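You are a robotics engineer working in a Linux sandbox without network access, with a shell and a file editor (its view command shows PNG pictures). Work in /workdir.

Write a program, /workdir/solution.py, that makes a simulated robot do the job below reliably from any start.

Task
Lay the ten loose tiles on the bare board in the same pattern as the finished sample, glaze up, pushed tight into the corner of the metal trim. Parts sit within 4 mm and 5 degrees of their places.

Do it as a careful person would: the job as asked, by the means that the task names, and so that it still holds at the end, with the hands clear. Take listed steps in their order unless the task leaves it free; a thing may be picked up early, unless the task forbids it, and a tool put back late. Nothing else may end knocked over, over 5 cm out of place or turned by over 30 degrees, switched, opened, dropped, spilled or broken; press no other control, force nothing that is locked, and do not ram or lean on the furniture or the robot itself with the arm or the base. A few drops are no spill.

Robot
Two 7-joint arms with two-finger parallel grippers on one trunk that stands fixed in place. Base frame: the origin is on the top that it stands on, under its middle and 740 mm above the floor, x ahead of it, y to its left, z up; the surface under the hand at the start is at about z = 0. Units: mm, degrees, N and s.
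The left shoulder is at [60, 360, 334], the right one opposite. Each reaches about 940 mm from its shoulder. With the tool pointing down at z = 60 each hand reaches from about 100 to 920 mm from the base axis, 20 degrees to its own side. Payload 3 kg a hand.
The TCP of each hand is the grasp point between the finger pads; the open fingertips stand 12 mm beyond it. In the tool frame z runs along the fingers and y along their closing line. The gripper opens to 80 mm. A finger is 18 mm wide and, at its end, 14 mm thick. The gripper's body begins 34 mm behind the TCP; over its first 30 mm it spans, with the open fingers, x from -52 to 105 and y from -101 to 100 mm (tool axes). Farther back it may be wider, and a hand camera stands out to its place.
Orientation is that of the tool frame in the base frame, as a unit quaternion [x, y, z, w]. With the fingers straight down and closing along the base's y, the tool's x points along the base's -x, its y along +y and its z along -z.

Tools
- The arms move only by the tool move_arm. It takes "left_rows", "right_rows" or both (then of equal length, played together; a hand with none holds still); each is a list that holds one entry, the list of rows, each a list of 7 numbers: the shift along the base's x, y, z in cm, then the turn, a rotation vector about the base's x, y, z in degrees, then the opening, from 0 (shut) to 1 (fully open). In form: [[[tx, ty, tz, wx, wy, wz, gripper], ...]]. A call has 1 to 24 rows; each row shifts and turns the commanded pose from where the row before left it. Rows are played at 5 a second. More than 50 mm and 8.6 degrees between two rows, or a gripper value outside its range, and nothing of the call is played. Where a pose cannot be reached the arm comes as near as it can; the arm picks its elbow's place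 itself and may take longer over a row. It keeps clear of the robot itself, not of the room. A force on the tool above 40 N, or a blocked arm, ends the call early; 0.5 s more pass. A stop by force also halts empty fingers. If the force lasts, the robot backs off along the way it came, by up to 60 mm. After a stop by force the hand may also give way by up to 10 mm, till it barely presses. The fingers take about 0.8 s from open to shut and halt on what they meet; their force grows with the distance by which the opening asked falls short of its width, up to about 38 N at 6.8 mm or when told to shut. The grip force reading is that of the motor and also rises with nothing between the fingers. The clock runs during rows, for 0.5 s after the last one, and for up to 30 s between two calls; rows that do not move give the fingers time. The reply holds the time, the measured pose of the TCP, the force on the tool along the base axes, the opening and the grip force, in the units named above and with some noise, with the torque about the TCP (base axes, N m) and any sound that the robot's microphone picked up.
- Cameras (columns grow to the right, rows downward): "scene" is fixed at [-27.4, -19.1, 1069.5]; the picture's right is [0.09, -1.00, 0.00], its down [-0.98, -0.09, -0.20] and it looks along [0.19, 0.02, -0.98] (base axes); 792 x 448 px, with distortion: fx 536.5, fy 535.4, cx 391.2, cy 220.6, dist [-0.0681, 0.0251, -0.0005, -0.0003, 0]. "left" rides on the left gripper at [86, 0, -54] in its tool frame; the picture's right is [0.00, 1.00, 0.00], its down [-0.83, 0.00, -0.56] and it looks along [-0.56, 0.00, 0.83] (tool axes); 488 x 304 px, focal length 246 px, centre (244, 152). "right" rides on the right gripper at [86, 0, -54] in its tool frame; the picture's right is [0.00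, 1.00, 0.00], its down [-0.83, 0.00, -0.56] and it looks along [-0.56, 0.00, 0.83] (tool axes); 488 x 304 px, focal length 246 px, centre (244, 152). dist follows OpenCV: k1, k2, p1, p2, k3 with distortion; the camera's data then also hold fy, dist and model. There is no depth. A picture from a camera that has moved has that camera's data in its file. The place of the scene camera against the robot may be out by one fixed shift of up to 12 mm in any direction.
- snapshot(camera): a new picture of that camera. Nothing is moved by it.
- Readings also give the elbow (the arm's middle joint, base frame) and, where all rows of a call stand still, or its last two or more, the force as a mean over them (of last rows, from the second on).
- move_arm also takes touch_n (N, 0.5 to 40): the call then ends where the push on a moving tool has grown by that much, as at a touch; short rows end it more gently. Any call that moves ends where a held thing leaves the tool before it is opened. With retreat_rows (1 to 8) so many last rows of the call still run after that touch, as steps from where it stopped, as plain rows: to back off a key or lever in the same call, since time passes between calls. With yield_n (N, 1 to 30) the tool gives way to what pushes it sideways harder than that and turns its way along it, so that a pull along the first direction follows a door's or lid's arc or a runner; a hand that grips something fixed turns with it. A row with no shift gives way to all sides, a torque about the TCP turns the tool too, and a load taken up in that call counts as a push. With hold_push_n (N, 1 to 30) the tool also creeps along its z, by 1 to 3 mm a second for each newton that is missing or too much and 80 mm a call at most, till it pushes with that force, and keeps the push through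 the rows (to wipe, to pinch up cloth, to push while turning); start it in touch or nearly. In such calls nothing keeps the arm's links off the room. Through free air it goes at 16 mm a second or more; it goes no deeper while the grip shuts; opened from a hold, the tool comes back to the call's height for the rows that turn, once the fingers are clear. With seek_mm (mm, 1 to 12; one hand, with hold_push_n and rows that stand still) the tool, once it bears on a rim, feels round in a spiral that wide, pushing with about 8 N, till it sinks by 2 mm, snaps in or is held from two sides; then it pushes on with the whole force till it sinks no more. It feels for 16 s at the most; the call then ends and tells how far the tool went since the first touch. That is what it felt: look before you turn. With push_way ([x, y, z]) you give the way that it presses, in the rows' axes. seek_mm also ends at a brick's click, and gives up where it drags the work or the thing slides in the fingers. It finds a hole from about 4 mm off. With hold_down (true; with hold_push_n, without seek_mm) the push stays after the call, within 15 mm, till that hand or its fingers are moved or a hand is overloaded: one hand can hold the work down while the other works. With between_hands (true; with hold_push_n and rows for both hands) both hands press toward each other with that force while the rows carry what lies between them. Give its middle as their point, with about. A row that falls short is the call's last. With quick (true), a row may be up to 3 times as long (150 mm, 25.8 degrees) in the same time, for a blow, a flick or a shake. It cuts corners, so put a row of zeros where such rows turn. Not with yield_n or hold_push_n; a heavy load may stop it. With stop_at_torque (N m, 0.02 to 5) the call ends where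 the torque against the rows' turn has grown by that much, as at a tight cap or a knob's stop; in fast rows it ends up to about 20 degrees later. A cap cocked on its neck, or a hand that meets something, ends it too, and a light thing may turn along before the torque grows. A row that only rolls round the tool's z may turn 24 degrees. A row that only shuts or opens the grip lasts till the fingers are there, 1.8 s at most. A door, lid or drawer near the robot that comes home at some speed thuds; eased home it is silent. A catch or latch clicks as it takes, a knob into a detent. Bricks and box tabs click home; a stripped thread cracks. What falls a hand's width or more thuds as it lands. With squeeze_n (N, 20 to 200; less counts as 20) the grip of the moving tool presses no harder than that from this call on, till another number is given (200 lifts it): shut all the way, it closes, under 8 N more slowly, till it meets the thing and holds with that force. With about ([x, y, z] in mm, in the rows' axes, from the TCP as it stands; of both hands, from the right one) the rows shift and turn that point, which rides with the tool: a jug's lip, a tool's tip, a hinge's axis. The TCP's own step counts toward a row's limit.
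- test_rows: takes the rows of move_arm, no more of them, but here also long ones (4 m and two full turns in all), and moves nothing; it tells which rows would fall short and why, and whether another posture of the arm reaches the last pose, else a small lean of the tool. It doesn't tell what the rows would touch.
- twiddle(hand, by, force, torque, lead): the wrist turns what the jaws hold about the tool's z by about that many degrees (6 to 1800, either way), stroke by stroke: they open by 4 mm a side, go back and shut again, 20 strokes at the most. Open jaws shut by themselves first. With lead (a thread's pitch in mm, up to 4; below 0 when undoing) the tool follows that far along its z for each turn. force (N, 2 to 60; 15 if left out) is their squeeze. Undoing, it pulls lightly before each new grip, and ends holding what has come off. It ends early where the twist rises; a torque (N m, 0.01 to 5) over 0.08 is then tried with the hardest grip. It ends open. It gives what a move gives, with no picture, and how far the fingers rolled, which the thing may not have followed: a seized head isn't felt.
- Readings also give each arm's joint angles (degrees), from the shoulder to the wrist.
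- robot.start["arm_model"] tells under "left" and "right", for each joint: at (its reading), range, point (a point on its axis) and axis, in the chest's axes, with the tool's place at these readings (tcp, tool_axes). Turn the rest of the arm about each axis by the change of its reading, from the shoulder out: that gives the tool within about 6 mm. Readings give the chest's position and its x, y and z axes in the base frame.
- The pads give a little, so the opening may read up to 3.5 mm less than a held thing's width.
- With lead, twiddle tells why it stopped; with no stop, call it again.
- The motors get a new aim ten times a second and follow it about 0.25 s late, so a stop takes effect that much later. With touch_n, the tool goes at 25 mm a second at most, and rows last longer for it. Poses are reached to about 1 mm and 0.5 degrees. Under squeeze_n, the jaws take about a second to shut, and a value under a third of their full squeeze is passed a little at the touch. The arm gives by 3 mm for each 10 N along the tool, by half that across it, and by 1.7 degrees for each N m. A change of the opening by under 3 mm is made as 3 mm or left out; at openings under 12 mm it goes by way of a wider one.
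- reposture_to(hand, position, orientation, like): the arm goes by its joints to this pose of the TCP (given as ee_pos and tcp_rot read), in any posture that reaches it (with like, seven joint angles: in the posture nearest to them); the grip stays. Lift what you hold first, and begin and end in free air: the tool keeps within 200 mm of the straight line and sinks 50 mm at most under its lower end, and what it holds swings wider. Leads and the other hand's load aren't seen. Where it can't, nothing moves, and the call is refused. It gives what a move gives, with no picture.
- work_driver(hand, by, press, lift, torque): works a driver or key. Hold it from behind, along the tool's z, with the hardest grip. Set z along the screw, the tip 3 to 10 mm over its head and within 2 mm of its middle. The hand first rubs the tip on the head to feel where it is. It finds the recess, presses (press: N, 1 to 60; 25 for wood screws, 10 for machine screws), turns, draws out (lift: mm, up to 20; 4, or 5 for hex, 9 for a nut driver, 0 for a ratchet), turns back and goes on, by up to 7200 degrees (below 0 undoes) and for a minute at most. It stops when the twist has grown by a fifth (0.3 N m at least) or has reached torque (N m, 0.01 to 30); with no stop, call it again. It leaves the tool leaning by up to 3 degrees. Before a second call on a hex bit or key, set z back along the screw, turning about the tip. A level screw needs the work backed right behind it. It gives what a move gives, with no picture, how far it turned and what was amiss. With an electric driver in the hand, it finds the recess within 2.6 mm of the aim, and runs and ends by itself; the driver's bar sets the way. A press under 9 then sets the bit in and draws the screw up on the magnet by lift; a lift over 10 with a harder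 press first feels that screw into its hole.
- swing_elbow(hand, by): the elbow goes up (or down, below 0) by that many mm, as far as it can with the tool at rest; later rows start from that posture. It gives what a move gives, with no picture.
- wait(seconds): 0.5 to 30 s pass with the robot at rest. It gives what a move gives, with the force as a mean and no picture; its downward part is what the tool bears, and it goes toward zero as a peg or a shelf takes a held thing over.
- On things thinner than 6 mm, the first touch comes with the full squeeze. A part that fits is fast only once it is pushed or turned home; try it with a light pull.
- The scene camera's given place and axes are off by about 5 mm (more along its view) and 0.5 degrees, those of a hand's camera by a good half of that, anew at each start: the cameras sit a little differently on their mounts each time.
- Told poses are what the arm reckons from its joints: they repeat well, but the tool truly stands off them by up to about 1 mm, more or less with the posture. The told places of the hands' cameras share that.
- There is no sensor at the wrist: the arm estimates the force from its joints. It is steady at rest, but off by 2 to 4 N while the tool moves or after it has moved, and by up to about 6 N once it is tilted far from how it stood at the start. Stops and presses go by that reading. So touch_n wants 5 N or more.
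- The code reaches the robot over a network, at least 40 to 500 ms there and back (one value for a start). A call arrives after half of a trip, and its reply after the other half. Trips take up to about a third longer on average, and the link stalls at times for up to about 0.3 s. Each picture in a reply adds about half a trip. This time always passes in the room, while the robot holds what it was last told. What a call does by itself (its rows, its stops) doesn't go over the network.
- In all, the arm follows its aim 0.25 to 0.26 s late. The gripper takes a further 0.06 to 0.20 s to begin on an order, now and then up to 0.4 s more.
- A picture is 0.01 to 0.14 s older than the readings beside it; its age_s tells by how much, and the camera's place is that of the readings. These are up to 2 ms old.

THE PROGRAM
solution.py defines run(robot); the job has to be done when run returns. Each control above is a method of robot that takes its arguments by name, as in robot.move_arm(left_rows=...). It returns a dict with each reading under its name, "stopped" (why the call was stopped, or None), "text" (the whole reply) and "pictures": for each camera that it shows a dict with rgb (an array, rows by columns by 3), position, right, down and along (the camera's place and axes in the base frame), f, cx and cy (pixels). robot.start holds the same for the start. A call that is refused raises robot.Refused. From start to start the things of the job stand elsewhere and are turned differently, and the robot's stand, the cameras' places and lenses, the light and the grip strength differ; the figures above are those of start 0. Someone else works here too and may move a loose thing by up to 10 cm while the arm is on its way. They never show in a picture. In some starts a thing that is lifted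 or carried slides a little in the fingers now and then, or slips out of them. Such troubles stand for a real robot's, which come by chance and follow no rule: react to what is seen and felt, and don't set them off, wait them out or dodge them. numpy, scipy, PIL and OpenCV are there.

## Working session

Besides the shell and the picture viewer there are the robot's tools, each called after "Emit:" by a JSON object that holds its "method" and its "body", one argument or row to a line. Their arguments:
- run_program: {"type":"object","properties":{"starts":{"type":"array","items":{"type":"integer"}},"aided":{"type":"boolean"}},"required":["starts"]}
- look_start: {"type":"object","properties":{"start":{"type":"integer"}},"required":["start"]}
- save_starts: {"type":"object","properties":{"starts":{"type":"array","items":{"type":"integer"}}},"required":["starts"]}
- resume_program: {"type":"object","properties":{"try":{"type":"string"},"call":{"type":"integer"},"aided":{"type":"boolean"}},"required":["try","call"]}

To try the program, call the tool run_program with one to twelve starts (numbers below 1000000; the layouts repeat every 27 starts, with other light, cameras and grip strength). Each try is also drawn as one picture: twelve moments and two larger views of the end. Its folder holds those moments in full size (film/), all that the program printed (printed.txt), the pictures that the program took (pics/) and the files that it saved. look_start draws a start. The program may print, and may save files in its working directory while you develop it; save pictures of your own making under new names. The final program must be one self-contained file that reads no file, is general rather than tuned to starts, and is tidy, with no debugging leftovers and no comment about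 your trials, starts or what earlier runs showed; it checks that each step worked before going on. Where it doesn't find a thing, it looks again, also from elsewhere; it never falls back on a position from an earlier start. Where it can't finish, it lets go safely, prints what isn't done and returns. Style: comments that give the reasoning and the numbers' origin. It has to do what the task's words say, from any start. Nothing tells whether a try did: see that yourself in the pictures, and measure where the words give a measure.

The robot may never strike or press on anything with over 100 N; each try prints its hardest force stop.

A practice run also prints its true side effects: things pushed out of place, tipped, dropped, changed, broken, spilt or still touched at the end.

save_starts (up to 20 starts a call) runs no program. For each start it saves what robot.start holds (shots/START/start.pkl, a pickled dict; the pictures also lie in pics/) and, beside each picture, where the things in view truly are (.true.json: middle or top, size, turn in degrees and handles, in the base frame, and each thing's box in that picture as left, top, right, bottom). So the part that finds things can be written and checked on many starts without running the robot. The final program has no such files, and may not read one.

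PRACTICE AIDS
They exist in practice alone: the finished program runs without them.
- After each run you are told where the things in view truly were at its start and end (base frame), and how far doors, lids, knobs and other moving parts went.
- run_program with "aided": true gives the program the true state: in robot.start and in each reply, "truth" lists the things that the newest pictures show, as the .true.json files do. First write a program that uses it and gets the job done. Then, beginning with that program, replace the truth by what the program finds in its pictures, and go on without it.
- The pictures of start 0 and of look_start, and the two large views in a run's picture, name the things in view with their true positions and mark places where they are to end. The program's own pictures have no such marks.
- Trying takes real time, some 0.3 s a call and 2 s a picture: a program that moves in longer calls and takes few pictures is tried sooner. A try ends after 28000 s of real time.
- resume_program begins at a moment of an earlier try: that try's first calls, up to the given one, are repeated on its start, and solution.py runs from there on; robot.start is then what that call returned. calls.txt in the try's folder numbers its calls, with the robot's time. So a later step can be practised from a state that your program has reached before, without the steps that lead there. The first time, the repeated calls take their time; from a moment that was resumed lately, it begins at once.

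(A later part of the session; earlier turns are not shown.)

```bash
cd /workdir && cat src/40_see.py src/45_find.py
```

```text
# ---------------------------------------------------------------------------------------------
# Pictures
# ---------------------------------------------------------------------------------------------

# A colour is (log red/green, log blue/green, log green); shadows change the last number alone.
# Shades are given relative to the table's wood in the same picture, which takes out the camera's
# cast and exposure. The glazes are set a little pale, as the lamps' sheen makes them.
WOOD = np.array([0.22, -0.35, 4.7])
SHADES = {"yellow": (0.05, -0.50, 0.05), "blue": (-0.42, 0.55, -0.35), "green": (-0.46, 0.06, -0.15),
          "white": (-0.13, 0.21, 0.35), "grey": (-0.14, 0.22, -0.40), "wood": (0, 0, 0)}
SHADE = {name: index for index, name in enumerate([*SHADES, "other", "unseen"])}


def log_colours(rgb):
    red, green, blue = np.moveaxis(np.log(rgb + 4), -1, 0)      # 4: the grain in the dark
    return np.stack([red - green, blue - green, green], -1)


def hidden_by_boxes(eye, points, boxes):
    """Whether a box hides each point from the eye. Shrunk by a hair, none hides its own edges."""
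    hidden = np.zeros(points.shape[:-1], bool)
    for pose, half in boxes:
        start, rays = (eye - pose[:3, 3]) @ pose[:3, :3], (points - eye) @ pose[:3, :3] + 1e-9
        a, b = (half - 0.05 - start) / rays, (0.05 - half - start) / rays
        hidden |= np.maximum(np.minimum(a, b).max(-1), 0) < np.minimum(np.maximum(a, b).min(-1), 1)
    return hidden


class View:
    """A hand camera's picture, with the shade of each pixel. Where the robot is, it is unseen."""

    def __init__(self, picture, arm, robot_balls):
        self.arm, self.tool, self.width = arm, arm.pose, arm.width
        self.focal, self.centre = picture["f"], np.array([picture["cx"], picture["cy"]]) - 0.5
        self.rgb = np.asarray(picture["rgb"], np.float32)
        self.shades = self.sort_colours()
        self.shades[self.robot_mask(robot_balls)] = SHADE["unseen"]

    def sort_colours(self):
        colours = log_colours(cv2.GaussianBlur(self.rgb, (0, 0), 0.7))
        some = colours[::4, ::4].reshape(-1, 3)
        for _ in range(3):
            wooden = length((some - self.arm.wood)[:, :2]) < 0.11   # grey lies 0.26 away
            if wooden.mean() > 0.05:
                self.arm.wood = np.median(some[wooden], axis=0)
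        self.wood = self.arm.wood
        distances = [length((colours - self.wood - shade) * (1, 1, 0.15))
                     for shade in SHADES.values()]
        return np.argmin(distances + [np.full_like(distances[0], 0.45)], axis=0)

    def robot_mask(self, robot_balls):
        finger = np.array([(0, 7, 3, 13), (0, 12, -9, 14), (0, 19, -20, 17), (0, 24, -32, 20)])
        finger = finger + (0, self.width / 2, 0, 0)
        camera = inverse(self.pose)[None]
        balls = np.vstack([carry_balls(camera @ self.tool, finger * (1, side, 1, 1))[0]
                           for side in (1, -1)] + [carry_balls(camera, robot_balls)[0]])
        rows, columns = self.shades.shape
        pixels = np.dstack(np.meshgrid(np.arange(1.5, columns, 4), np.arange(1.5, rows, 4)))
        rays = np.dstack([pixels - self.centre, np.full(pixels.shape[:2], self.focal)])
        along = np.maximum(rays @ balls[:, :3].T / length(rays)[..., None], 0)
        covered = (length(balls[:, :3]) ** 2 - along ** 2 < balls[:, 3] ** 2).any(-1)
        mask = cv2.resize(covered.astype(np.uint8), (columns, rows)) > 0
        return np.pad(mask[3:-3, 3:-3], 3, constant_values=True)

    @property
    def pose(self):
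        return self.tool @ self.arm.mount

    def project(self, points):
        local = apply(inverse(self.pose), points)
        return self.centre + self.focal * local[..., :2] / np.maximum(local[..., 2:], 1e-3)

    def shades_at(self, points, solids=()):
        limits = np.subtract(self.shades.shape[::-1], 1)
        pixels = np.clip(self.project(points), 0, limits).round().astype(int)
        shades = self.shades[pixels[..., 1], pixels[..., 0]]
        seen = shades != SHADE["unseen"]
        seen[seen] = ~hidden_by_boxes(self.pose[:3, 3], points[seen], solids)
        return np.where(seen, shades, SHADE["unseen"])

    def pick(self, image, pixels):
        """Values of an image at a two-dimensional array of pixels."""
        pixels = np.clip(pixels, -10, 10000).astype(np.float32)
        return cv2.remap(image, pixels, None, cv2.INTER_LINEAR, borderMode=cv2.BORDER_REPLICATE)


# ---------------------------------------------------------------------------------------------
# Measuring a thing by its edges
# ---------------------------------------------------------------------------------------------

# Which numbers of a nudge may change: for a thing that lies, and for a tile between the pads.
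FLAT, SLIDING = [0, 1, 5], [0, 2, 4]


class Pad:
    """A finger's black pad as its hand's camera sees it: a mark that is fixed to the tool."""

    # Tip, flank, heel and back edge, measured with cameras that were calibrated on the board.
    LINES = np.array([[(7, 2, 10.3), (7, 10, 10.3)], [(7, 10.6, 8), (7, 10.6, -3)],
                      [(6, 9.7, -5), (-7, 9.7, -5)], [(-8, 8, -6.6), (-8, 1, -6.6)]])

    def __init__(self, view, side):
        self.pose, self.side = view.tool @ shift(y=side * view.width / 2), side

    def edges(self):
        lines = self.LINES * (1, self.side, 1)
        points = np.linspace(lines[:, 0], lines[:, 1], 5)
        return np.stack([points[:-1], points[1:]], 2).reshape(-1, 2, 3)


class Scan:
    """How sharply the picture changes across each piece of a thing's edges, at each offset.

    reach is (mm, degrees): how far the thing may be from where it is believed to be.
    """

    STEP = 0.5                                  # pixels

    def __init__(self, view, thing, solids, reach):
        self.reach = reach
        edges = thing.edges()
        ends = view.project(apply(thing.pose, edges))
        seen = length(ends[:, 1] - ends[:, 0]) > 2
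        if not isinstance(thing, Pad):
            shades = view.shades_at(apply(thing.pose, edges.mean(1)), solids + thing.solids())
            seen &= shades != SHADE["unseen"]
        middles, ends = edges.mean(1)[seen], ends[seen]
        self.count = len(ends)
        self.middles, self.ends = middles, ends
        if not self.count:
            return
        along = ends[:, 1] - ends[:, 0]
        across = along[:, ::-1] * (-1, 1) / length(along)[:, None]

        # Pixels that each piece moves across itself for a nudge of the thing or of the camera.
        relative = inverse(view.pose) @ thing.pose
        local = apply(relative, middles)
        depth = local[:, 2:]
        slope = np.c_[across, -(across * local[:, :2] / depth).sum(1)] * view.focal / depth
        own = slope @ relative[:3, :3]
        self.by_thing = np.c_[own, np.radians(np.cross(middles, own))]
        self.by_camera = -np.c_[slope, np.radians(np.cross(local, slope))]
        spin = np.radians(np.cross(middles - middles.mean(0), own))[:, 2]
        self.by_search = np.c_[own[:, :2] * reach[0], spin * reach[1]]

        self.span = int((np.abs(self.by_search).sum(1).max() + 6) / self.STEP)
        offsets = np.arange(-self.span, self.span + 1) * self.STEP
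        lines = ends[:, None, 0] + across[:, None] * offsets[:, None]
        profiles = np.mean([view.pick(view.rgb, lines + along[:, None] * part)
                            for part in np.linspace(0.1, 0.9, 9)], 0)
        self.sharpness = length(ndimage.gaussian_filter1d(profiles, 1.4, 1, order=1))
        # A change of hue counts more than one of brightness, which may be a shadow's edge.
        change = ndimage.gaussian_filter1d(log_colours(profiles), 1.6, 1, order=1) / self.STEP
        contrast = length(change * (2, 2, 1))
        self.votes = contrast ** 2 / (contrast ** 2 + 0.08 ** 2)

    def match(self):
        """Offset and weight of each piece, after a search for the flat shift that suits all."""
        counts = np.clip(np.abs(self.by_search).max(0), 1, (16, 16, 8)).astype(int) * 2 + 1
        tries = np.stack(np.meshgrid(*(np.linspace(-1, 1, n) for n in counts)), -1).reshape(-1, 3)
        columns = np.rint(self.by_search @ tries.T / self.STEP).astype(int) + self.span
        rows = np.arange(self.count)[:, None]
        best = (self.votes[rows, columns].mean(0) - 0.02 * length(tries)).argmax()
        near = np.arange(-5, 6)
        window = columns[:, best, None] + near
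        before, here, after = (self.sharpness[rows, window + step] for step in (-1, 0, 1))
        peaks = (here > before) & (here >= after)
        choice = (here * peaks * np.exp(-(near / 4) ** 2)).argmax(1)[:, None]
        between = (after - before) / np.maximum(2 * (2 * here - before - after), 1e-6)
        offsets = (window + between * peaks - self.span)[rows, choice] * self.STEP
        return offsets[:, 0], (self.votes[rows, window] * peaks)[rows, choice][:, 0]


def fit(views, things, solids, reach=(8, 6), free=FLAT, arms=()):
    """Moves the things, and the cameras of the given arms, until the edges suit the pictures.

    Returns for each thing the share of its visible edges that was found.
    """
    sizes = [len(free)] * len(things) + [6] * len(arms)
    starts = np.cumsum([0] + sizes)
    # What isn't seen stays as it is: things are held weakly, cameras by their stated tolerance.
    hold = np.concatenate([np.full(starts[len(things)], 0.02)] + [(0.2,) * 3 + (2,) * 3] * len(arms))
    for span in (reach, np.divide(reach, 3), (0.3, 0.3)):
        slopes, found, owners = [np.empty((0, starts[-1]))], [np.empty((2, 0))], []
        for view in views:
            pads = [Pad(view, side) for side in (1, -1) if view.arm in arms]
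            for index, thing in enumerate(things + pads):
                scan = Scan(view, thing, solids(), span)
                if scan.count < 5:
                    continue
                slope = np.zeros((scan.count, starts[-1]))
                if thing in things:
                    slope[:, starts[index]:starts[index + 1]] = scan.by_thing[:, free]
                if view.arm in arms:
                    first = starts[len(things) + arms.index(view.arm)]
                    slope[:, first:first + 6] = scan.by_camera
                slopes.append(slope)
                found.append(scan.match())
                owners += [index] * scan.count
        slopes, (offsets, votes) = np.vstack(slopes), np.hstack(found)
        weights = votes
        for tolerance in (4, 2, 1, 0.7, 0.7):   # pixels; strays count less and less
            step = np.linalg.solve(slopes.T * weights @ slopes + np.diag(hold ** 2),
                                   slopes.T * weights @ offsets)
            misses = offsets - slopes @ step
            weights = votes / (1 + (misses / tolerance) ** 2)
        steps = np.split(step, starts[1:-1])
        for thing, part in zip(things, steps):
            thing.pose = thing.pose @ nudge(np.eye(6)[:, free] @ part)
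        for arm, part in zip(arms, steps[len(things):]):
            arm.mount = arm.mount @ nudge(part)
    hits = (votes > 0.2) & (np.abs(misses) < 1.5)
    return [hits[np.equal(owners, index)].sum() / max(owners.count(index), 1)
            for index in range(len(things))]


# ---------------------------------------------------------------------------------------------
# Finding things in a set of pictures
# ---------------------------------------------------------------------------------------------

def shares(views, points, solids=()):
    """For each shade, the share of the pictures that show it at each point: (shades, ...)."""
    shades = np.array([view.shades_at(points, solids) for view in views], np.uint8)
    counts = np.array([(shades == shade).sum(0) for shade in range(SHADE["unseen"])], np.float32)
    return counts / np.maximum(counts.sum(0), 1)


def level_grid(step, z):
    """Points of a level plane over all that the arms reach."""
    axes = np.arange(-150, 950, step), np.arange(-1200, 1200, step), [z]
    return np.stack(np.meshgrid(*axes, indexing="ij"), -1)[:, :, 0]


class Plan:
    """The pictures laid together as a plan of the table at one height."""

    STEP = 3.0

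    def __init__(self, views, z, solids):
        self.points = level_grid(self.STEP, z)
        self.shares = dict(zip(SHADE, shares(views, self.points, solids)))
        self.covered = sum(self.shares.values()) - self.shares["wood"]

    def table(self):
        """The outline round the largest stretch of wood."""
        patches, _ = ndimage.label(ndimage.binary_opening(self.shares["wood"] > 0.6, iterations=2))
        if not patches.any():
            raise Trouble("the table wasn't found")
        largest = patches == np.bincount(patches[patches > 0]).argmax()
        return cv2.convexHull(self.points[largest][:, :2].astype(np.float32))

    def within(self, outline):
        corners = ((outline - self.points[0, 0, :2]) / self.STEP)[..., ::-1].astype(np.int32)
        return cv2.fillConvexPoly(np.zeros(self.points.shape[:2], np.uint8), corners, 1) > 0

    def rectangles(self, inside, around, half, least):
        """(score, pose) of rectangles filled by one map and not lined by another, best first."""
        rim = 12
        count = int(length(half + rim) / self.STEP)
        offsets = np.dstack(np.mgrid[-count:count + 1, -count:count + 1]) * self.STEP
        yaws = np.arange(0, 90 if half[0] == half[1] else 180, 5)
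        scores = []
        for yaw in yaws:
            beyond = (np.abs(offsets @ turn("z", yaw)[:2, :2]) - half).max(-1)
            body, lining = beyond < -1, (beyond > 1) & (beyond < rim)
            scores.append(cv2.filter2D(inside, -1, body / body.sum())
                          - cv2.filter2D(around, -1, lining / lining.sum()))
        best, turns = np.max(scores, 0), yaws[np.argmax(scores, 0)]
        peaks = (best > least) & (best == ndimage.maximum_filter(best, int(2 * half[1] / self.STEP)))
        found = [(score, flat_pose(*point[:2], yaw))
                 for score, point, yaw in zip(best[peaks], self.points[peaks], turns[peaks])]
        return sorted(found, key=lambda pair: -pair[0])


def cell_points(spread):
    """Points on the sample's face, in its frame: (row, column, point, xyz)."""
    middles = (np.arange(CELLS) - (CELLS - 1) / 2) * PITCH
    return np.array([[[(x + dx, y + dy, 0) for dx in spread for dy in spread]
                      for y in middles] for x in middles])


def find_easel(views):
    """Where all pictures agree that each cell of a leaning face has one glaze."""
    rows = apply(FACE_ON_EASEL, cell_points([0]))[:, :, 0]
    step, yaws = 8, np.arange(-60, 61, 6)
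    scores = np.zeros((len(yaws), len(TILE_CELLS), *level_grid(step, 0).shape[:2]))
    for cells in rows:
        glazed = shares(views, level_grid(step, cells[0, 2]))[:len(TILE_CELLS)]
        even = ndimage.uniform_filter(glazed, (0, 3, 3))
        for score, yaw in zip(scores, yaws):
            for offset in apply(turn("z", yaw), cells)[:, :2]:
                score += np.roll(even, -np.rint(offset / step).astype(int), (1, 2)) / CELLS ** 2
    scores = np.minimum(scores, 0.4).sum(1)     # a face of one colour, such as a sign, isn't it
    index, *place = np.unravel_index(scores.argmax(), scores.shape)
    pose = flat_pose(*level_grid(step, 0)[tuple(place)][:2], yaws[index])
    points = apply(FACE_ON_EASEL, cell_points([-22, 0, 22]))
    for step in (4, 1.5):
        tries = [pose @ flat_pose(step * x, step * y, step * yaw / 2)
                 for x, y, yaw in itertools.product(range(-4, 5), repeat=3)]
        glazed = shares(views, np.array([apply(each, points) for each in tries]))[:len(TILE_CELLS)]
        scores = glazed.mean(-1).max(0).mean((1, 2))
        pose = tries[scores.argmax()]
    if scores.max() < 0.6:
        raise Trouble("the sample wasn't found")
    return Easel(pose)


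def trim_turn(views, middle, distance):
    """Which way a board's frame is turned about its middle, told by the two bright strips."""
    strip = np.linspace((-distance, -90, 0), (-distance, 90, 0), 19)[:, None] + np.outer((-2, 0, 2), (1, 0, 0))
    glints = []
    for quarter in range(4):
        points = apply(middle @ turn("z", 90 * quarter), strip)
        found = []
        for view in views:
            # Blue tells the metal best from both the dark board and the orange wood.
            blue = np.log(view.pick(view.rgb, view.project(points))[..., 2] + 4).max(1)
            found += list(blue[view.shades_at(points[:, 1]) != SHADE["unseen"]] - view.wood[1:].sum())
        glints.append(np.mean(found) if found else -1)
    return 90 * np.argmax(glints + np.roll(glints, -1)), glints


def pairings(cells, colours):
    """All ways to cover the cells with tiles of their colours, each tile as a list of cells."""
    if not cells:
        yield []
        return
    first = row, column = min(cells)
    shapes = ([[first]] if TILE_CELLS[colours[first]] == 1
              else [[first, (row + 1, column)], [first, (row, column + 1)]])
    for shape in shapes:
        if all(cell in cells and colours[cell] == colours[first] for cell in shape):
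            yield from ([shape] + rest for rest in pairings(cells - set(shape), colours))


def read_pattern(views, easel):
    """The sample's tiles in the frame of a board, pushed tight, in an order fit for laying."""
    face = easel.pose @ FACE_ON_EASEL
    yaw, easel.dbg = trim_turn(views, face, (CELLS * PITCH + TRIM_WIDTH) / 2)
    face = face @ turn("z", yaw)
    glazed = shares(views, apply(face, cell_points([-14, 0, 14])))[:len(TILE_CELLS)].mean(-1)
    easel.dbg2 = glazed.max(0).min()
    colours = {cell: list(TILE_CELLS)[index] for cell, index in np.ndenumerate(glazed.argmax(0))}
    ways = list(pairings(set(colours), colours))
    if glazed.max(0).min() < 0.5 or not ways:
        raise Trouble("the sample's pattern couldn't be read")

    def tile_of(shape, corner):
        tile = Tile(colours[shape[0]], turn("z", 90 * (shape[-1][1] - shape[0][1])))
        return tile.at(shift(*(corner - tile.corners().min(0)[:2]), BOARD_TOP) @ tile.pose)

    def joints_seen(way):
        board = face @ shift(-CELLS * PITCH / 2, -CELLS * PITCH / 2, -BOARD_TOP - TILE_HEIGHT)
        tiles = [tile_of(shape, np.multiply(shape[0], PITCH) + JOINT / 2) for shape in way]
        return sum(fit(views, [tile.at(board @ tile.pose) for tile in tiles], list, (2, 2)))

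    shapes = max(ways, key=joints_seen) if len(ways) > 1 else ways[0]
    # A tile is due once all between it and the two strips are laid; it comes to rest on those.
    places, ends = [], {}
    while shapes:
        before = [[[tuple(cell - step) for cell in np.array(shape) if tuple(cell - step) not in shape
                    and min(cell - step) >= 0] for step in np.eye(2, dtype=int)] for shape in shapes]
        index = next(i for i, sides in enumerate(before) if set(sides[0] + sides[1]) <= set(ends))
        corner = [max([ends[cell][axis] for cell in side], default=0)
                  for axis, side in enumerate(before[index])]
        places.append(tile_of(shapes[index], corner))
        ends.update(dict.fromkeys(shapes.pop(index), places[-1].corners().max(0)))
    return places


def find_board(views, scene):
    """A square of the board's size that isn't wood, with wood round it and a board's edges."""
    plan = Plan(views, BOARD_TOP, scene.easel.solids())
    covered = plan.covered * plan.within(scene.table)
    for _, middle in plan.rectangles(covered, plan.covered, BOARD_MIDDLE[:2, 3] + TRIM_WIDTH, 0.5)[:3]:
        yaw, glints = trim_turn(views, middle @ shift(z=TRIM_TOP), BOARD_INSIDE / 2)
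        board = Board(middle @ turn("z", yaw) @ inverse(BOARD_MIDDLE))
        board.dbg = glints
        if fit(views, [board], scene.easel.solids)[0] > 0.6:
            return board
    raise Trouble("the board wasn't found")


def find_tiles(views, scene, colours):
    """Adds tiles of these colours to the scene: what has their shade and edges, surest first."""
    plan = Plan(views, TILE_RIM, scene.solids())
    rated = []
    for colour in set(colours):
        glazed = plan.shares[colour] * plan.within(scene.table)
        around = (glazed + plan.covered) / 2
        for score, pose in plan.rectangles(glazed, around, Tile(colour, None).half, 0.25)[:6]:
            tile = Tile(colour, pose)
            found = fit(views, [tile], scene.solids, (6, 6))[0]
            tile.dbg = score, found
            if found > 0.7:
                rated.append((score + found, tile))
    scene.dbg = [t for _, t in rated]
    colours = list(colours)
    for _, tile in sorted(rated, key=lambda pair: -pair[0]):
        if tile.colour in colours and box_gaps(tile.balls(), scene.solids()).min() > -4:
            colours.remove(tile.colour)
            scene.loose.append(tile)


def find_clutter(views, scene, robot_balls):
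    """Boxes round all else on the table, each as high as no picture shows wood through it."""
    step, solids = 6, scene.solids()

    def filled(points):
        seen = shares(views, points, solids)
        return (seen.sum(0) > 0) & (seen[SHADE["wood"]] < 0.3)

    ground = level_grid(step, 8)
    footprint = filled(ground)
    spots = as_balls(ground[footprint], 15)
    footprint[footprint] = ((box_gaps(spots, solids) > 0) & (ball_gaps(spots[:, None], robot_balls[None]) > 15)
                            & (np.array([scene.inside_table(spot) for spot in spots]) > 25))
    patches, count = ndimage.label(footprint, np.ones((3, 3)))
    boxes = []
    for patch in range(1, count + 1):
        points = top = ground[patches == patch]
        if len(points) >= 6:
            height = 8
            while len(top) and height < TALLEST:
                height += 10
                top = top[filled(top * (1, 1, 0) + (0, 0, height))]
            overhang = max(0, height - 80) / 2  # what is tall may be wider than its foot
            boxes.append(box(np.eye(4), (*points.min(0)[:2], 0), (*points.max(0)[:2], height),
                             step + overhang + TALL_MARGIN, TALL_MARGIN))
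    return boxes
```

```bash
cd /workdir && cat src/55_ways.py src/58_look.py dev/trace.py dev/build.sh dev/ed.py dev/data.py
```

```text
# ---------------------------------------------------------------------------------------------
# Ways to grip, set down and push
# ---------------------------------------------------------------------------------------------

TIP_CLEARANCE = 2.0              # fingertips over the surface that a tile lies on
STAND_OFF = 5.0                  # the fingers come down this far from a face that they will push
PICK_OPENINGS = (70.0, 60.0)     # the second one is for a tile with close neighbours
RELEASE_OPENING = 59.0           # 4 mm of air beside each pad
FINGER_ROOM = 22.0               # beside a tile that is let go: that air, the finger, 4 mm more
# (penalty, degrees) of leaning the hand about its closing line, which gets it by tall things.
# Toward its camera's side (below 0) it can't lean far before the camera meets the work.
LEANS = [(0, 0), (1.2, 15), (1.2, -15), (2.5, 30), (4, 40)]


def fingertip_points(opening):
    """Points along the edges of the last 20 mm of both fingers."""
    ys = np.outer((1, -1), (opening / 2, opening / 2 + FINGER_THICKNESS)).ravel()
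    half = FINGER_WIDTH / 2
    profile = ([(x, FINGER_TIP - back) for x in (-half, half) for back in range(21)]
               + [(x, FINGER_TIP) for x in np.arange(1 - half, half)])
    return np.array([(x, y, z) for x, z in profile for y in ys])


def standing_hand(yaw, lean, opening):
    """The tool with its fingertips just over the floor, and their points below a tile's rim."""
    tool = turn("z", yaw) @ turn("y", lean) @ FINGERS_DOWN
    tool[2, 3] = TIP_CLEARANCE - apply(tool, fingertip_points(opening))[:, 2].min()
    points = apply(tool, fingertip_points(opening))
    return tool, points[points[:, 2] <= TILE_RIM]


def grips(tile):
    """(penalty, tool pose in the tile's frame) across its width: best upright and in the middle."""
    found = []
    for penalty, lean in LEANS:
        tool, points = standing_hand(0, lean, 0)
        for offset in (0, 12, -12) if tile.cells == 1 else (0, 18, -18, 36, -36):
            found.append((penalty + abs(offset) / 18, shift(offset - points[:, 0].mean()) @ tool))
    return found


def alike(tile):
    """The poses in which a tile looks as it does now."""
    return [tile.pose @ turn("z", yaw) for yaw in range(0, 360, tile.symmetry)]


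def above(pose, rise=HOVER):
    return shift(z=rise) @ pose


def pick_stance(space, tile, grip):
    """Over a tile, and down round it."""
    options = [(0.5 * index, pose @ grip, opening)
               for pose in alike(tile) for index, opening in enumerate(PICK_OPENINGS)]
    return cheapest(options, lambda tool, opening: space.stance([above(tool), tool], opening))


def put_stance(space, tile, grip):
    """Down with a held tile to where the given one lies, with room to open the fingers."""
    def make(pose):
        tools = [above(pose @ grip, HOVER - pose[2, 3]), pose @ grip]
        return space.stance(tools, RELEASE_OPENING, tile.at(inverse(grip)))

    return cheapest([(0, pose) for pose in alike(tile)], make)


def push_stance(spaces, face, distance, opening=0.0, bound=np.inf):
    """Down beside a face and along the x axis of its frame, which lies at its foot.

    Flat contact keeps the pushed thing from turning, so a finger's corner is the last resort.
    Open fingers have to touch with both tips.
    """
    def make(space, yaw, lean):
        tool, points = standing_hand(yaw, lean, opening)
        front = points[points[:, 0] > points[:, 0].max() - 0.1].mean(0)
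        start, end = (face @ shift(way - front[0], -front[1]) @ tool for way in (-STAND_OFF, distance))
        return space.stance([above(start), start, end, above(end)], opening)

    yaws = (0, 180) if opening else range(0, 360, 30)
    return cheapest([(penalty + (2.5 if yaw % 90 else 0.3 if yaw % 180 else 0) + space.arm.idleness(),
                      space, yaw, lean)
                     for space in spaces for yaw in yaws for penalty, lean in LEANS], make, bound)


def back_face(tile, direction):
    """The frame, for push_stance, at which a tile is pushed through its middle in a direction."""
    way = tile.pose[:3, :2].T @ direction
    middle = flat_pose(*tile.pose[:2, 3], np.degrees(np.arctan2(direction[1], direction[0])), tile.pose[2, 3])
    askew = FINGER_THICKNESS * np.abs(way).min() / np.abs(way).max()    # one finger touches first
    return middle @ shift(-np.min(tile.half / (np.abs(way) + 1e-9)) - askew)


def landings(place):
    """(penalty, gaps) by which a tile may be set down short of its place, along the board's axes.

    Its middle has to be well on the board, or it would tip over the edge.
    """
    gaps = [pair for wide in (FINGER_ROOM, 40, 60, 90) for narrow in (5, FINGER_ROOM, 40, 60)
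            for pair in ((wide, narrow), (narrow, wide))]
    return [((sum(pair) - FINGER_ROOM - 5) / 25, np.array(pair)) for pair in sorted(set(gaps))
            if (place.pose[:2, 3] + pair).max() < BOARD_INSIDE - 12]


# ---------------------------------------------------------------------------------------------
# Looking
# ---------------------------------------------------------------------------------------------

class Eyes:
    """Takes the hand cameras to where they see well, and keeps the scene up to date."""

    def __init__(self, body):
        self.body, self.scene = body, body.scene
        self.places = None                  # the pattern: tiles in the board's frame, in order
        self.surveys = 0

    def look(self, point, distance, options):
        """A view of a point by the best of the (penalty, arm, heading, slant) options, or None."""
        spaces = {space.arm: space for space in self.body.spaces()}

        def make(arm, heading, slant):
            # The fingers hide the foot of the picture, so the point is put 8 degrees above its middle.
            camera = (shift(*point) @ turn("z", heading) @ turn("y", 180 - slant) @ shift(z=-distance)
                      @ turn("y", -8) @ turn("z", 90))
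            return spaces[arm].stance([camera @ inverse(arm.mount)], FULL_OPENING)

        stance = cheapest(options, make, 8)
        if stance is None:
            return None
        stance.opening = stance.arm.width
        try:
            self.body.enter(stance)
        except Trouble:
            stance.arm.letdowns.append((stance.tools[0], Blocked.blame))
            return None
        return self.body.snap(stance.arm)

    def look_round(self, point, arms=None, headings=(-90, 0, 90, 180)):
        """Close views from several sides: from 300 mm the board fills the picture."""
        views = [self.look(point, 300, [
            (arm.idleness() + abs(aside) / 40 + abs(slant - 10) / 25, arm, heading + aside, slant)
            for arm in arms or self.body.arms for aside in (0, -30, 30) for slant in (10, -5, 25, -20)])
            for heading in headings]
        return [view for view in views if view]

    def survey(self):
        """Two rows of views from 600 mm over each arm's half of the table, each time from elsewhere."""
        aside, heading = [(0, 0), (110, 40), (-60, -40)][self.surveys % 3]
        self.surveys += 1
        stations = [(270, y) for y in (750, 520, 290, 60)] + [(500, y) for y in (0, 230, 460, 690)]
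        views = [self.look((x, arm.side * (y + aside), 0), 600,
                           [(abs(by) / 30, arm, heading + by, 0) for by in (0, -30, 30, -90, 90)])
                 for arm in sorted(self.body.arms, key=Arm.idleness) for x, y in stations]
        if not any(views):
            raise Trouble("no view of the table could be taken")
        return [view for view in views if view]

    def missing(self):
        have = [tile.colour for tile in self.scene.loose + self.scene.laid]
        need = [place.colour for place in self.places]
        return [colour for colour in TILE_CELLS for _ in range(need.count(colour) - have.count(colour))]

    def get_to_know(self):
        """Finds all things, reads the pattern and calibrates both cameras."""
        scene, body = self.scene, self.body
        scene.board, scene.loose, scene.clutter = None, [], None
        views = self.survey()
        scene.easel = find_easel(views)
        self.places = read_pattern(views, scene.easel)
        scene.table = Plan(views, 0, scene.solids()).table()
        scene.board = find_board(views, scene)
        find_tiles(views, scene, self.missing())
        scene.clutter = find_clutter(views, scene, fixed_balls(body.arms))
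        # Seen from four sides, the board tells how a camera is turned; the pads tell where it is.
        for arm in sorted(body.arms, key=Arm.idleness):
            close = self.look_round((scene.board.pose @ BOARD_MIDDLE)[:3, 3], [arm])
            fit(close + [view for view in views if view.arm is arm], scene.low_things(), scene.solids,
                (8, 4), arms=[arm])
        scene.easel = find_easel(views)

    def take_stock(self, point):
        """Checks the things round a point, and searches all the table for any that has gone."""
        for gather in (lambda: self.look_round(point), self.survey, self.survey):
            views = gather()
            if views and self.check_board(views) and self.check_tiles(views):
                return
        raise Trouble("not found: " + (", ".join(f"a {colour} tile" for colour in self.missing()) or "the board"))

    def in_sight(self, views, thing, solids):
        points = apply(thing.pose, thing.edges().mean(1))
        return sum((view.shades_at(points, solids) != SHADE["unseen"]).mean() > 0.7 for view in views) > 1

    def check_board(self, views):
        scene = self.scene
        work, solids = Work(scene.board, scene.laid), scene.solids([scene.board] + scene.laid)
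        if self.in_sight(views, work, solids):
            if fit(views, [work], lambda: solids)[0] < 0.6:
                try:
                    middle = find_board(views, scene).pose @ BOARD_MIDDLE
                except Trouble:
                    return False
                turned = yaw_of(middle) - yaw_of(work.pose)
                work.pose = middle @ turn("z", wrap(turned, 90) - turned) @ inverse(BOARD_MIDDLE)
                fit(views, [work], lambda: solids)
            scene.move_board(work.pose)
        return True

    def check_tiles(self, views):
        scene = self.scene
        for tile in list(scene.loose):
            if self.in_sight(views, tile, scene.solids([tile])) and fit(views, [tile], scene.solids)[0] < 0.7:
                scene.loose.remove(tile)
        if self.missing():
            find_tiles(views, scene, self.missing())
        return not self.missing()

    def correction(self, view, thing, solids, least):
        """How a way that was planned on the scene has to be moved to suit a close view."""
        believed = thing.pose
        found = fit([view], [thing], lambda: solids, (6, 2))[0]
        change = thing.pose @ inverse(believed)
        if found < least or apart(change @ view.tool, view.tool) > 7:
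            raise Trouble(f"the {thing} isn't where it was")
        return change

    def board_correction(self, view, held=None):
        scene = self.scene
        solids = scene.solids([scene.board] + scene.laid) + (held.boxes() if held else [])
        return self.correction(view, Work(scene.board, scene.laid), solids, 0.5)

    def inspect(self, tiles, count=1):
        """Measures the board and these tiles on it in the same pictures."""
        scene = self.scene
        heading = yaw_of(self.body.stance.arm.pose @ inverse(FINGERS_DOWN))
        views = []
        for by in (0, 90, -90, 180):
            if len(views) < count:
                views += self.look_round((scene.board.pose @ BOARD_MIDDLE)[:3, 3], headings=[heading + by])
        work = Work(scene.board, [tile for tile in scene.laid if tile not in tiles])
        solids = scene.solids([scene.board] + [tile for tile in scene.laid if tile not in tiles])
        if not views or fit(views, [work], lambda: solids, (12, 4))[0] < 0.6:
            raise Trouble("the board isn't where it was")
        scene.move_board(work.pose)
        for tile in tiles:
            if fit(views, [tile], scene.solids, (6, 5))[0] < 0.6:
                raise Trouble(f"the {tile} isn't where it should be")


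# ---- development trace
import pickle as _pk, time as _tm, functools as _ft
_LOG=open('log.txt','w'); _VIEWS=[]; _HOPS=[]; _T={'t':0,'calls':0,'truth':None,'cpu':0}
np.set_printoptions(precision=1,suppress=True,linewidth=200)
def _log(*a): _LOG.write(f"[{_T['calls']} {_T['t']:.0f}s] "+' '.join(map(str,a))+'\n'); _LOG.flush()
def _p(P): return np.round([*P[:3,3],yaw_of(P),tilt_of(P)],1)
def _st(s): return s and f"{s.arm.name[0]}{_p(s.tools[-1]@inverse(FINGERS_DOWN))}c{s.cost:.1f}"
def _wrap(cls,name,fmt):
    f=getattr(cls,name)
    def g(*a,**k):
        t=_tm.process_time(); r=f(*a,**k); s=fmt(r,*a,**k)
        if s is not None: _log(name,s,'(%.0fs)'%(_tm.process_time()-t) if _tm.process_time()-t>2 else '')
        return r
    setattr(cls,name,g)
_tr=lambda r,*a,**k: f"{r.tile} {_st(r.pick)} -> {_st(r.put)} grip {r.grip[0,3]:.0f} cost {r.cost:.1f}" if r else 'None'
_wrap(Planner,'fetch',_tr); _wrap(Planner,'aside',_tr); _wrap(Planner,'dislodge',lambda r,s,t:f"{t} {_st(r)}")
_wrap(Planner,'working_spot',lambda r,*a: str(r and ([_p(p@BOARD_MIDDLE)[[0,1,3]] for p in r.poses],round(r.cost,1))))
_wrap(Job,'stroke',lambda r,s,st,c:f"{_st(st)} F {_T.get('push')}")
_wrap(Eyes,'correction',lambda r,s,v,t,*a:f"{t} {(r@v.tool-v.tool)[:2,3]} {yaw_of(r):.1f} q{_T['q']}")
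_wrap(Eyes,'get_to_know',lambda r,s:f"easel {_p(s.scene.easel.pose)} board {_p(s.scene.board.pose@BOARD_MIDDLE)} missing {s.missing()} clutter {[(p[:2,3].round().tolist(),(2*h).round().tolist()) for p,h in s.scene.clutter]}")
_wrap(Eyes,'take_stock',lambda r,s,p:f"board {_p(s.scene.board.pose@BOARD_MIDDLE)} "+' '.join(t.colour[0]+str(_p(t.pose).round().astype(int)) for t in s.scene.loose))
_wrap(Eyes,'inspect',lambda r,s,tiles,*a:f"board {_p(s.scene.board.pose@BOARD_MIDDLE)[[0,1,3]]} q{_T['q']} "+' '.join(str(np.r_[_T['job'].misfit(t,s.places[s.scene.laid.index(t) if t in s.scene.laid else len(s.scene.laid)])]) for t in tiles))
_lower=Body.lower
def _lower2(s,arm,tool,*a):
    f=_T['f']
    try: _lower(s,arm,tool,*a)
    finally: _log('lower',_p(tool)[:3],'off',(arm.pose-tool)[:3,3],'dF',np.subtract(_T['f'],f))
Body.lower=_lower2
_wrap(Job,'seat',lambda r,s,v:f"slid {r[1]} tilt {tilt_of(r[0].pose):.0f}")
_fit=fit
def fit(views,things,*a,**k):
    before=[t.pose for t in things]; r=_fit(views,things,*a,**k); _T['q']=np.round(r,2).tolist()
    return r
_snap=Body.snap
def _snap2(s,arm,picture=None):
    r=None if picture else s.robot.snapshot(camera=arm.name); picture=picture or r['pictures'][arm.name]
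    sc=s.scene
    _VIEWS.append(dict(tag=str(_T['calls']),hand=arm.name,pic=dict(picture),Q={x.name:x.posture for x in s.arms},pose=arm.pose,width=arm.width,mount=arm.mount,truth=r and r.get('truth'),
        scene=dict(board=sc.board and sc.board.pose,easel=sc.easel and sc.easel.pose,loose=[(t.colour,t.pose) for t in sc.loose],laid=[(t.colour,t.pose) for t in sc.laid],table=sc.table,clutter=sc.clutter)))
    return _snap(s,arm,picture)
Body.snap=_snap2
class _R:
    def __init__(s,r): s.r=r; s.start=r.start; s.Refused=r.Refused
    def __getattr__(s,n):
        def f(**k):
            _T['calls']+=1
            if n=='reposture_to':
                B=_T['job'].body; a=B.arms[k['hand']=='right']; _HOPS.append([_T['calls'],a.name,a.posture,a.posture_of(k['like']),B.other(a).posture,a.width,bool(_T['job'].carrying),None])
            try: r=getattr(s.r,n)(**k)
            except s.Refused as e:
                if n=='reposture_to': _HOPS[-1][-1]=str(e); _log('refused',*_HOPS[-1][1:4])
                raise
            _T['t']=r.get('time_s',_T['t'])
            h=k.get('hand') or ('left' if 'left_rows' in k else 'right')
            if k.get('touch_n')==FIRMLY: _T['push']=np.round(np.subtract(r[h+'_wrist_force'],_T['f']),1)
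            if h+'_wrist_force' in r: _T['f']=r[h+'_wrist_force']
            if r.get('stopped') or 'fall short' in r['text'] or 'out of reach' in r['text'] or 'thud' in r['text']: _log(n,'|',' '.join(l for l in r['text'].split('\n') if not l.startswith(('left_','right_','chest','time_s','left joints','right joints'))).replace('; the commanded pose now lies on the row\'s line, as far along as the tool got','')[:260])
            return r
        return f
_print=print
def print(*a):
    _log('PRINT',*a)
    if not a[0].startswith('Looking'): _print(*a)
_init=Job.__init__
def _init2(s,r): _init(s,r); _T['job']=s
Job.__init__=_init2
MOST_TROUBLES=8
_run=run
def run(robot):
    t=_tm.time()
    try: _run(_R(robot))
    finally:
        _log('real %.0f cpu %.0f'%(_tm.time()-t,_tm.process_time()))
        _pk.dump(dict(start={k:v for k,v in robot.start.items() if k!='pictures'},log=_VIEWS,hops=_HOPS,things=robot.start.get('truth') or []),open('data.pkl','wb'))
#!/bin/sh
cd /workdir; cat src/[0-9]*.py dev/trace.py > solution.py; python3 -m pyflakes solution.py 2>/dev/null | head; python3 -c "compile(open('solution.py').read(),'s','exec')"
def sub(f,a,b,n=1):
    import glob
    f=glob.glob('/workdir/src/'+f+'*.py')[0] if f[0].isdigit() else '/workdir/'+f
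    s=open(f).read(); assert s.count(a)>=1,(f,a); assert n==0 or s.count(a)==1,('many',f,a); open(f,'w').write(s.replace(a,b))
import pickle,glob,re,sys
sys.path.insert(0,'/workdir/dev')
def runs(pat='01[123]'):
    return {int(re.search(r'start(\d+)',f).group(1)):f for f in sorted(glob.glob(f'/workdir/runs/{pat}_start*/data.pkl'))}
def load(n,pat='01[1-9]'): return pickle.load(open(runs(pat)[n],'rb'))
def source(parts='[0-6]'):
    import types
    src=''.join(open(f).read() for f in sorted(glob.glob(f'/workdir/src/{parts}*.py')))
    open('/workdir/tmp/sol.py','w').write(src)
    sys.path.insert(0,'/workdir/tmp'); sys.dont_write_bytecode=True
    import sol
    return sol
def setup(S,n,pat='01[1-9]'):
    """arms, views and a true scene"""
    import numpy as np
    d=load(n,pat); d['start']['pictures']={}
    for h in S.HANDS:
        T=S.shift(*d['start'][h+'_ee_pos']); T[:3,:3]=S.Rotation.from_quat(d['start'][h+'_tcp_rot']).as_matrix(); T=T@S.shift(86,0,-54.8)@S.turn('y',-34.22)@S.turn('z',90)
        d['start']['pictures'][h]=dict(position=T[:3,3],right=T[:3,0],down=T[:3,1],along=T[:3,2])
    arms={h:S.Arm(h,d['start']) for h in S.HANDS}; views=[]
    fixed=np.vstack([S.POST_BALLS]+[S.PEDESTAL_BALLS+(*a.shoulder[:2],0,0) for a in arms.values()])
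    first=[next(l for l in d['log'] if l['hand']==h) for h in S.HANDS]
    for k,l in enumerate(first+d['log']):
        a=arms[l['hand']]; a.pose=l['pose']; a.width=l['width']; o=arms['left' if l['hand']=='right' else 'right']
        own=np.concatenate(a.balls(a.frames(l['Q'][a.name]))[:4],1)[0]
        v=S.View(l['pic'],a,np.vstack([fixed,own,o.outline(l['Q'][o.name])[0]])); v.tag=l['tag']; v.truth=l['truth']
        if k<2: S.fit([v],[],list,(12,2),arms=[a])
        else: views.append(v)
    sc=S.Scene(); sc.clutter=[]
    for t in d['things']:
        P=S.flat_pose(*t['centre'][:2],t['yaw'])
        if 'board' in t['name']: sc.board=S.Board(P@S.turn('z',-90)@S.inverse(S.BOARD_MIDDLE))
        elif 'sample' in t['name']: sc.easel=S.Easel(P@S.turn('z',90))
        elif 'tile' in t['name'] and len(sc.loose)<10: sc.loose.append(S.Tile(t['name'].split()[0],P))
    return d,arms,views,sc
def draw(S,v,things,sc=None,scale=2,boxes=()):
    import cv2,numpy as np,itertools
    im=cv2.resize(np.ascontiguousarray(v.rgb[:,:,::-1]).astype(np.uint8),None,fx=scale,fy=scale,interpolation=cv2.INTER_CUBIC)
    def line(a,b,c): cv2.line(im,tuple(np.clip((a+.5)*scale*16-8,-1e6,1e6).astype(int)),tuple(np.clip((b+.5)*scale*16-8,-1e6,1e6).astype(int)),c,1,cv2.LINE_AA,4)
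    for t in things:
        s=S.Scan(v,t,sc.solids() if sc else [],(1,1))
        for a,b in s.ends: line(a*.75+b*.25,a*.25+b*.75,(0,0,255))
    for pose,half in boxes:
        C=np.array(list(itertools.product((-1,1),repeat=3))); U=v.project(S.apply(pose,C*half))
        for i,j in itertools.combinations(range(8),2):
            if abs(C[i]-C[j]).sum()==2: line(U[i],U[j],(255,255,0))
    return im
def calibrated(S,n):
    d,arms,views,sc=setup(S,n); E,P=pickle.load(open('/workdir/tmp/cal.pkl','rb'))[n]
    for a,e in zip(arms.values(),E): a.mount=e
    for t,p in zip(sc.low_things(),P): t.true=t.pose; t.pose=p
    return d,arms,views,sc
def mkview(S,d,l):
    import numpy as np, copy
    d['start'].setdefault('pictures',{h:dict(position=[0,0,0],right=[1,0,0],down=[0,1,0],along=[0,0,1]) for h in S.HANDS})
    arms=d.setdefault('arms',{h:S.Arm(h,d['start']) for h in S.HANDS})
    a=arms[l['hand']]; a.pose=l['pose']; a.width=l['width']; a.mount=l['mount']; o=arms['left' if l['hand']=='right' else 'right']
    own=np.concatenate(a.balls(a.frames(l['Q'][a.name]))[:4],1)[0]
    v=S.View(l['pic'],a,np.vstack([S.fixed_balls(list(arms.values())),own,o.outline(l['Q'][o.name])[0]])); v.tag=l['tag']; v.truth=l['truth']
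    return v
def mkscene(S,l):
    s=l['scene']; sc=S.Scene()
    sc.board=None if s['board'] is None else S.Board(s['board']); sc.easel=None if s['easel'] is None else S.Easel(s['easel'])
    sc.loose=[S.Tile(*t) for t in s['loose']]; sc.laid=[S.Tile(*t) for t in s['laid']]; sc.table=s['table']; sc.clutter=s['clutter']
    return sc
def sheet(ims,cols,out='/workdir/tmp/o.png',scale=1):
    import cv2,numpy as np
    ims=list(ims)+[np.zeros_like(ims[0])]*(-len(ims)%cols)
    cv2.imwrite(out,cv2.resize(np.vstack([np.hstack(ims[i:i+cols]) for i in range(0,len(ims),cols)]),None,fx=scale,fy=scale,interpolation=cv2.INTER_AREA))
```

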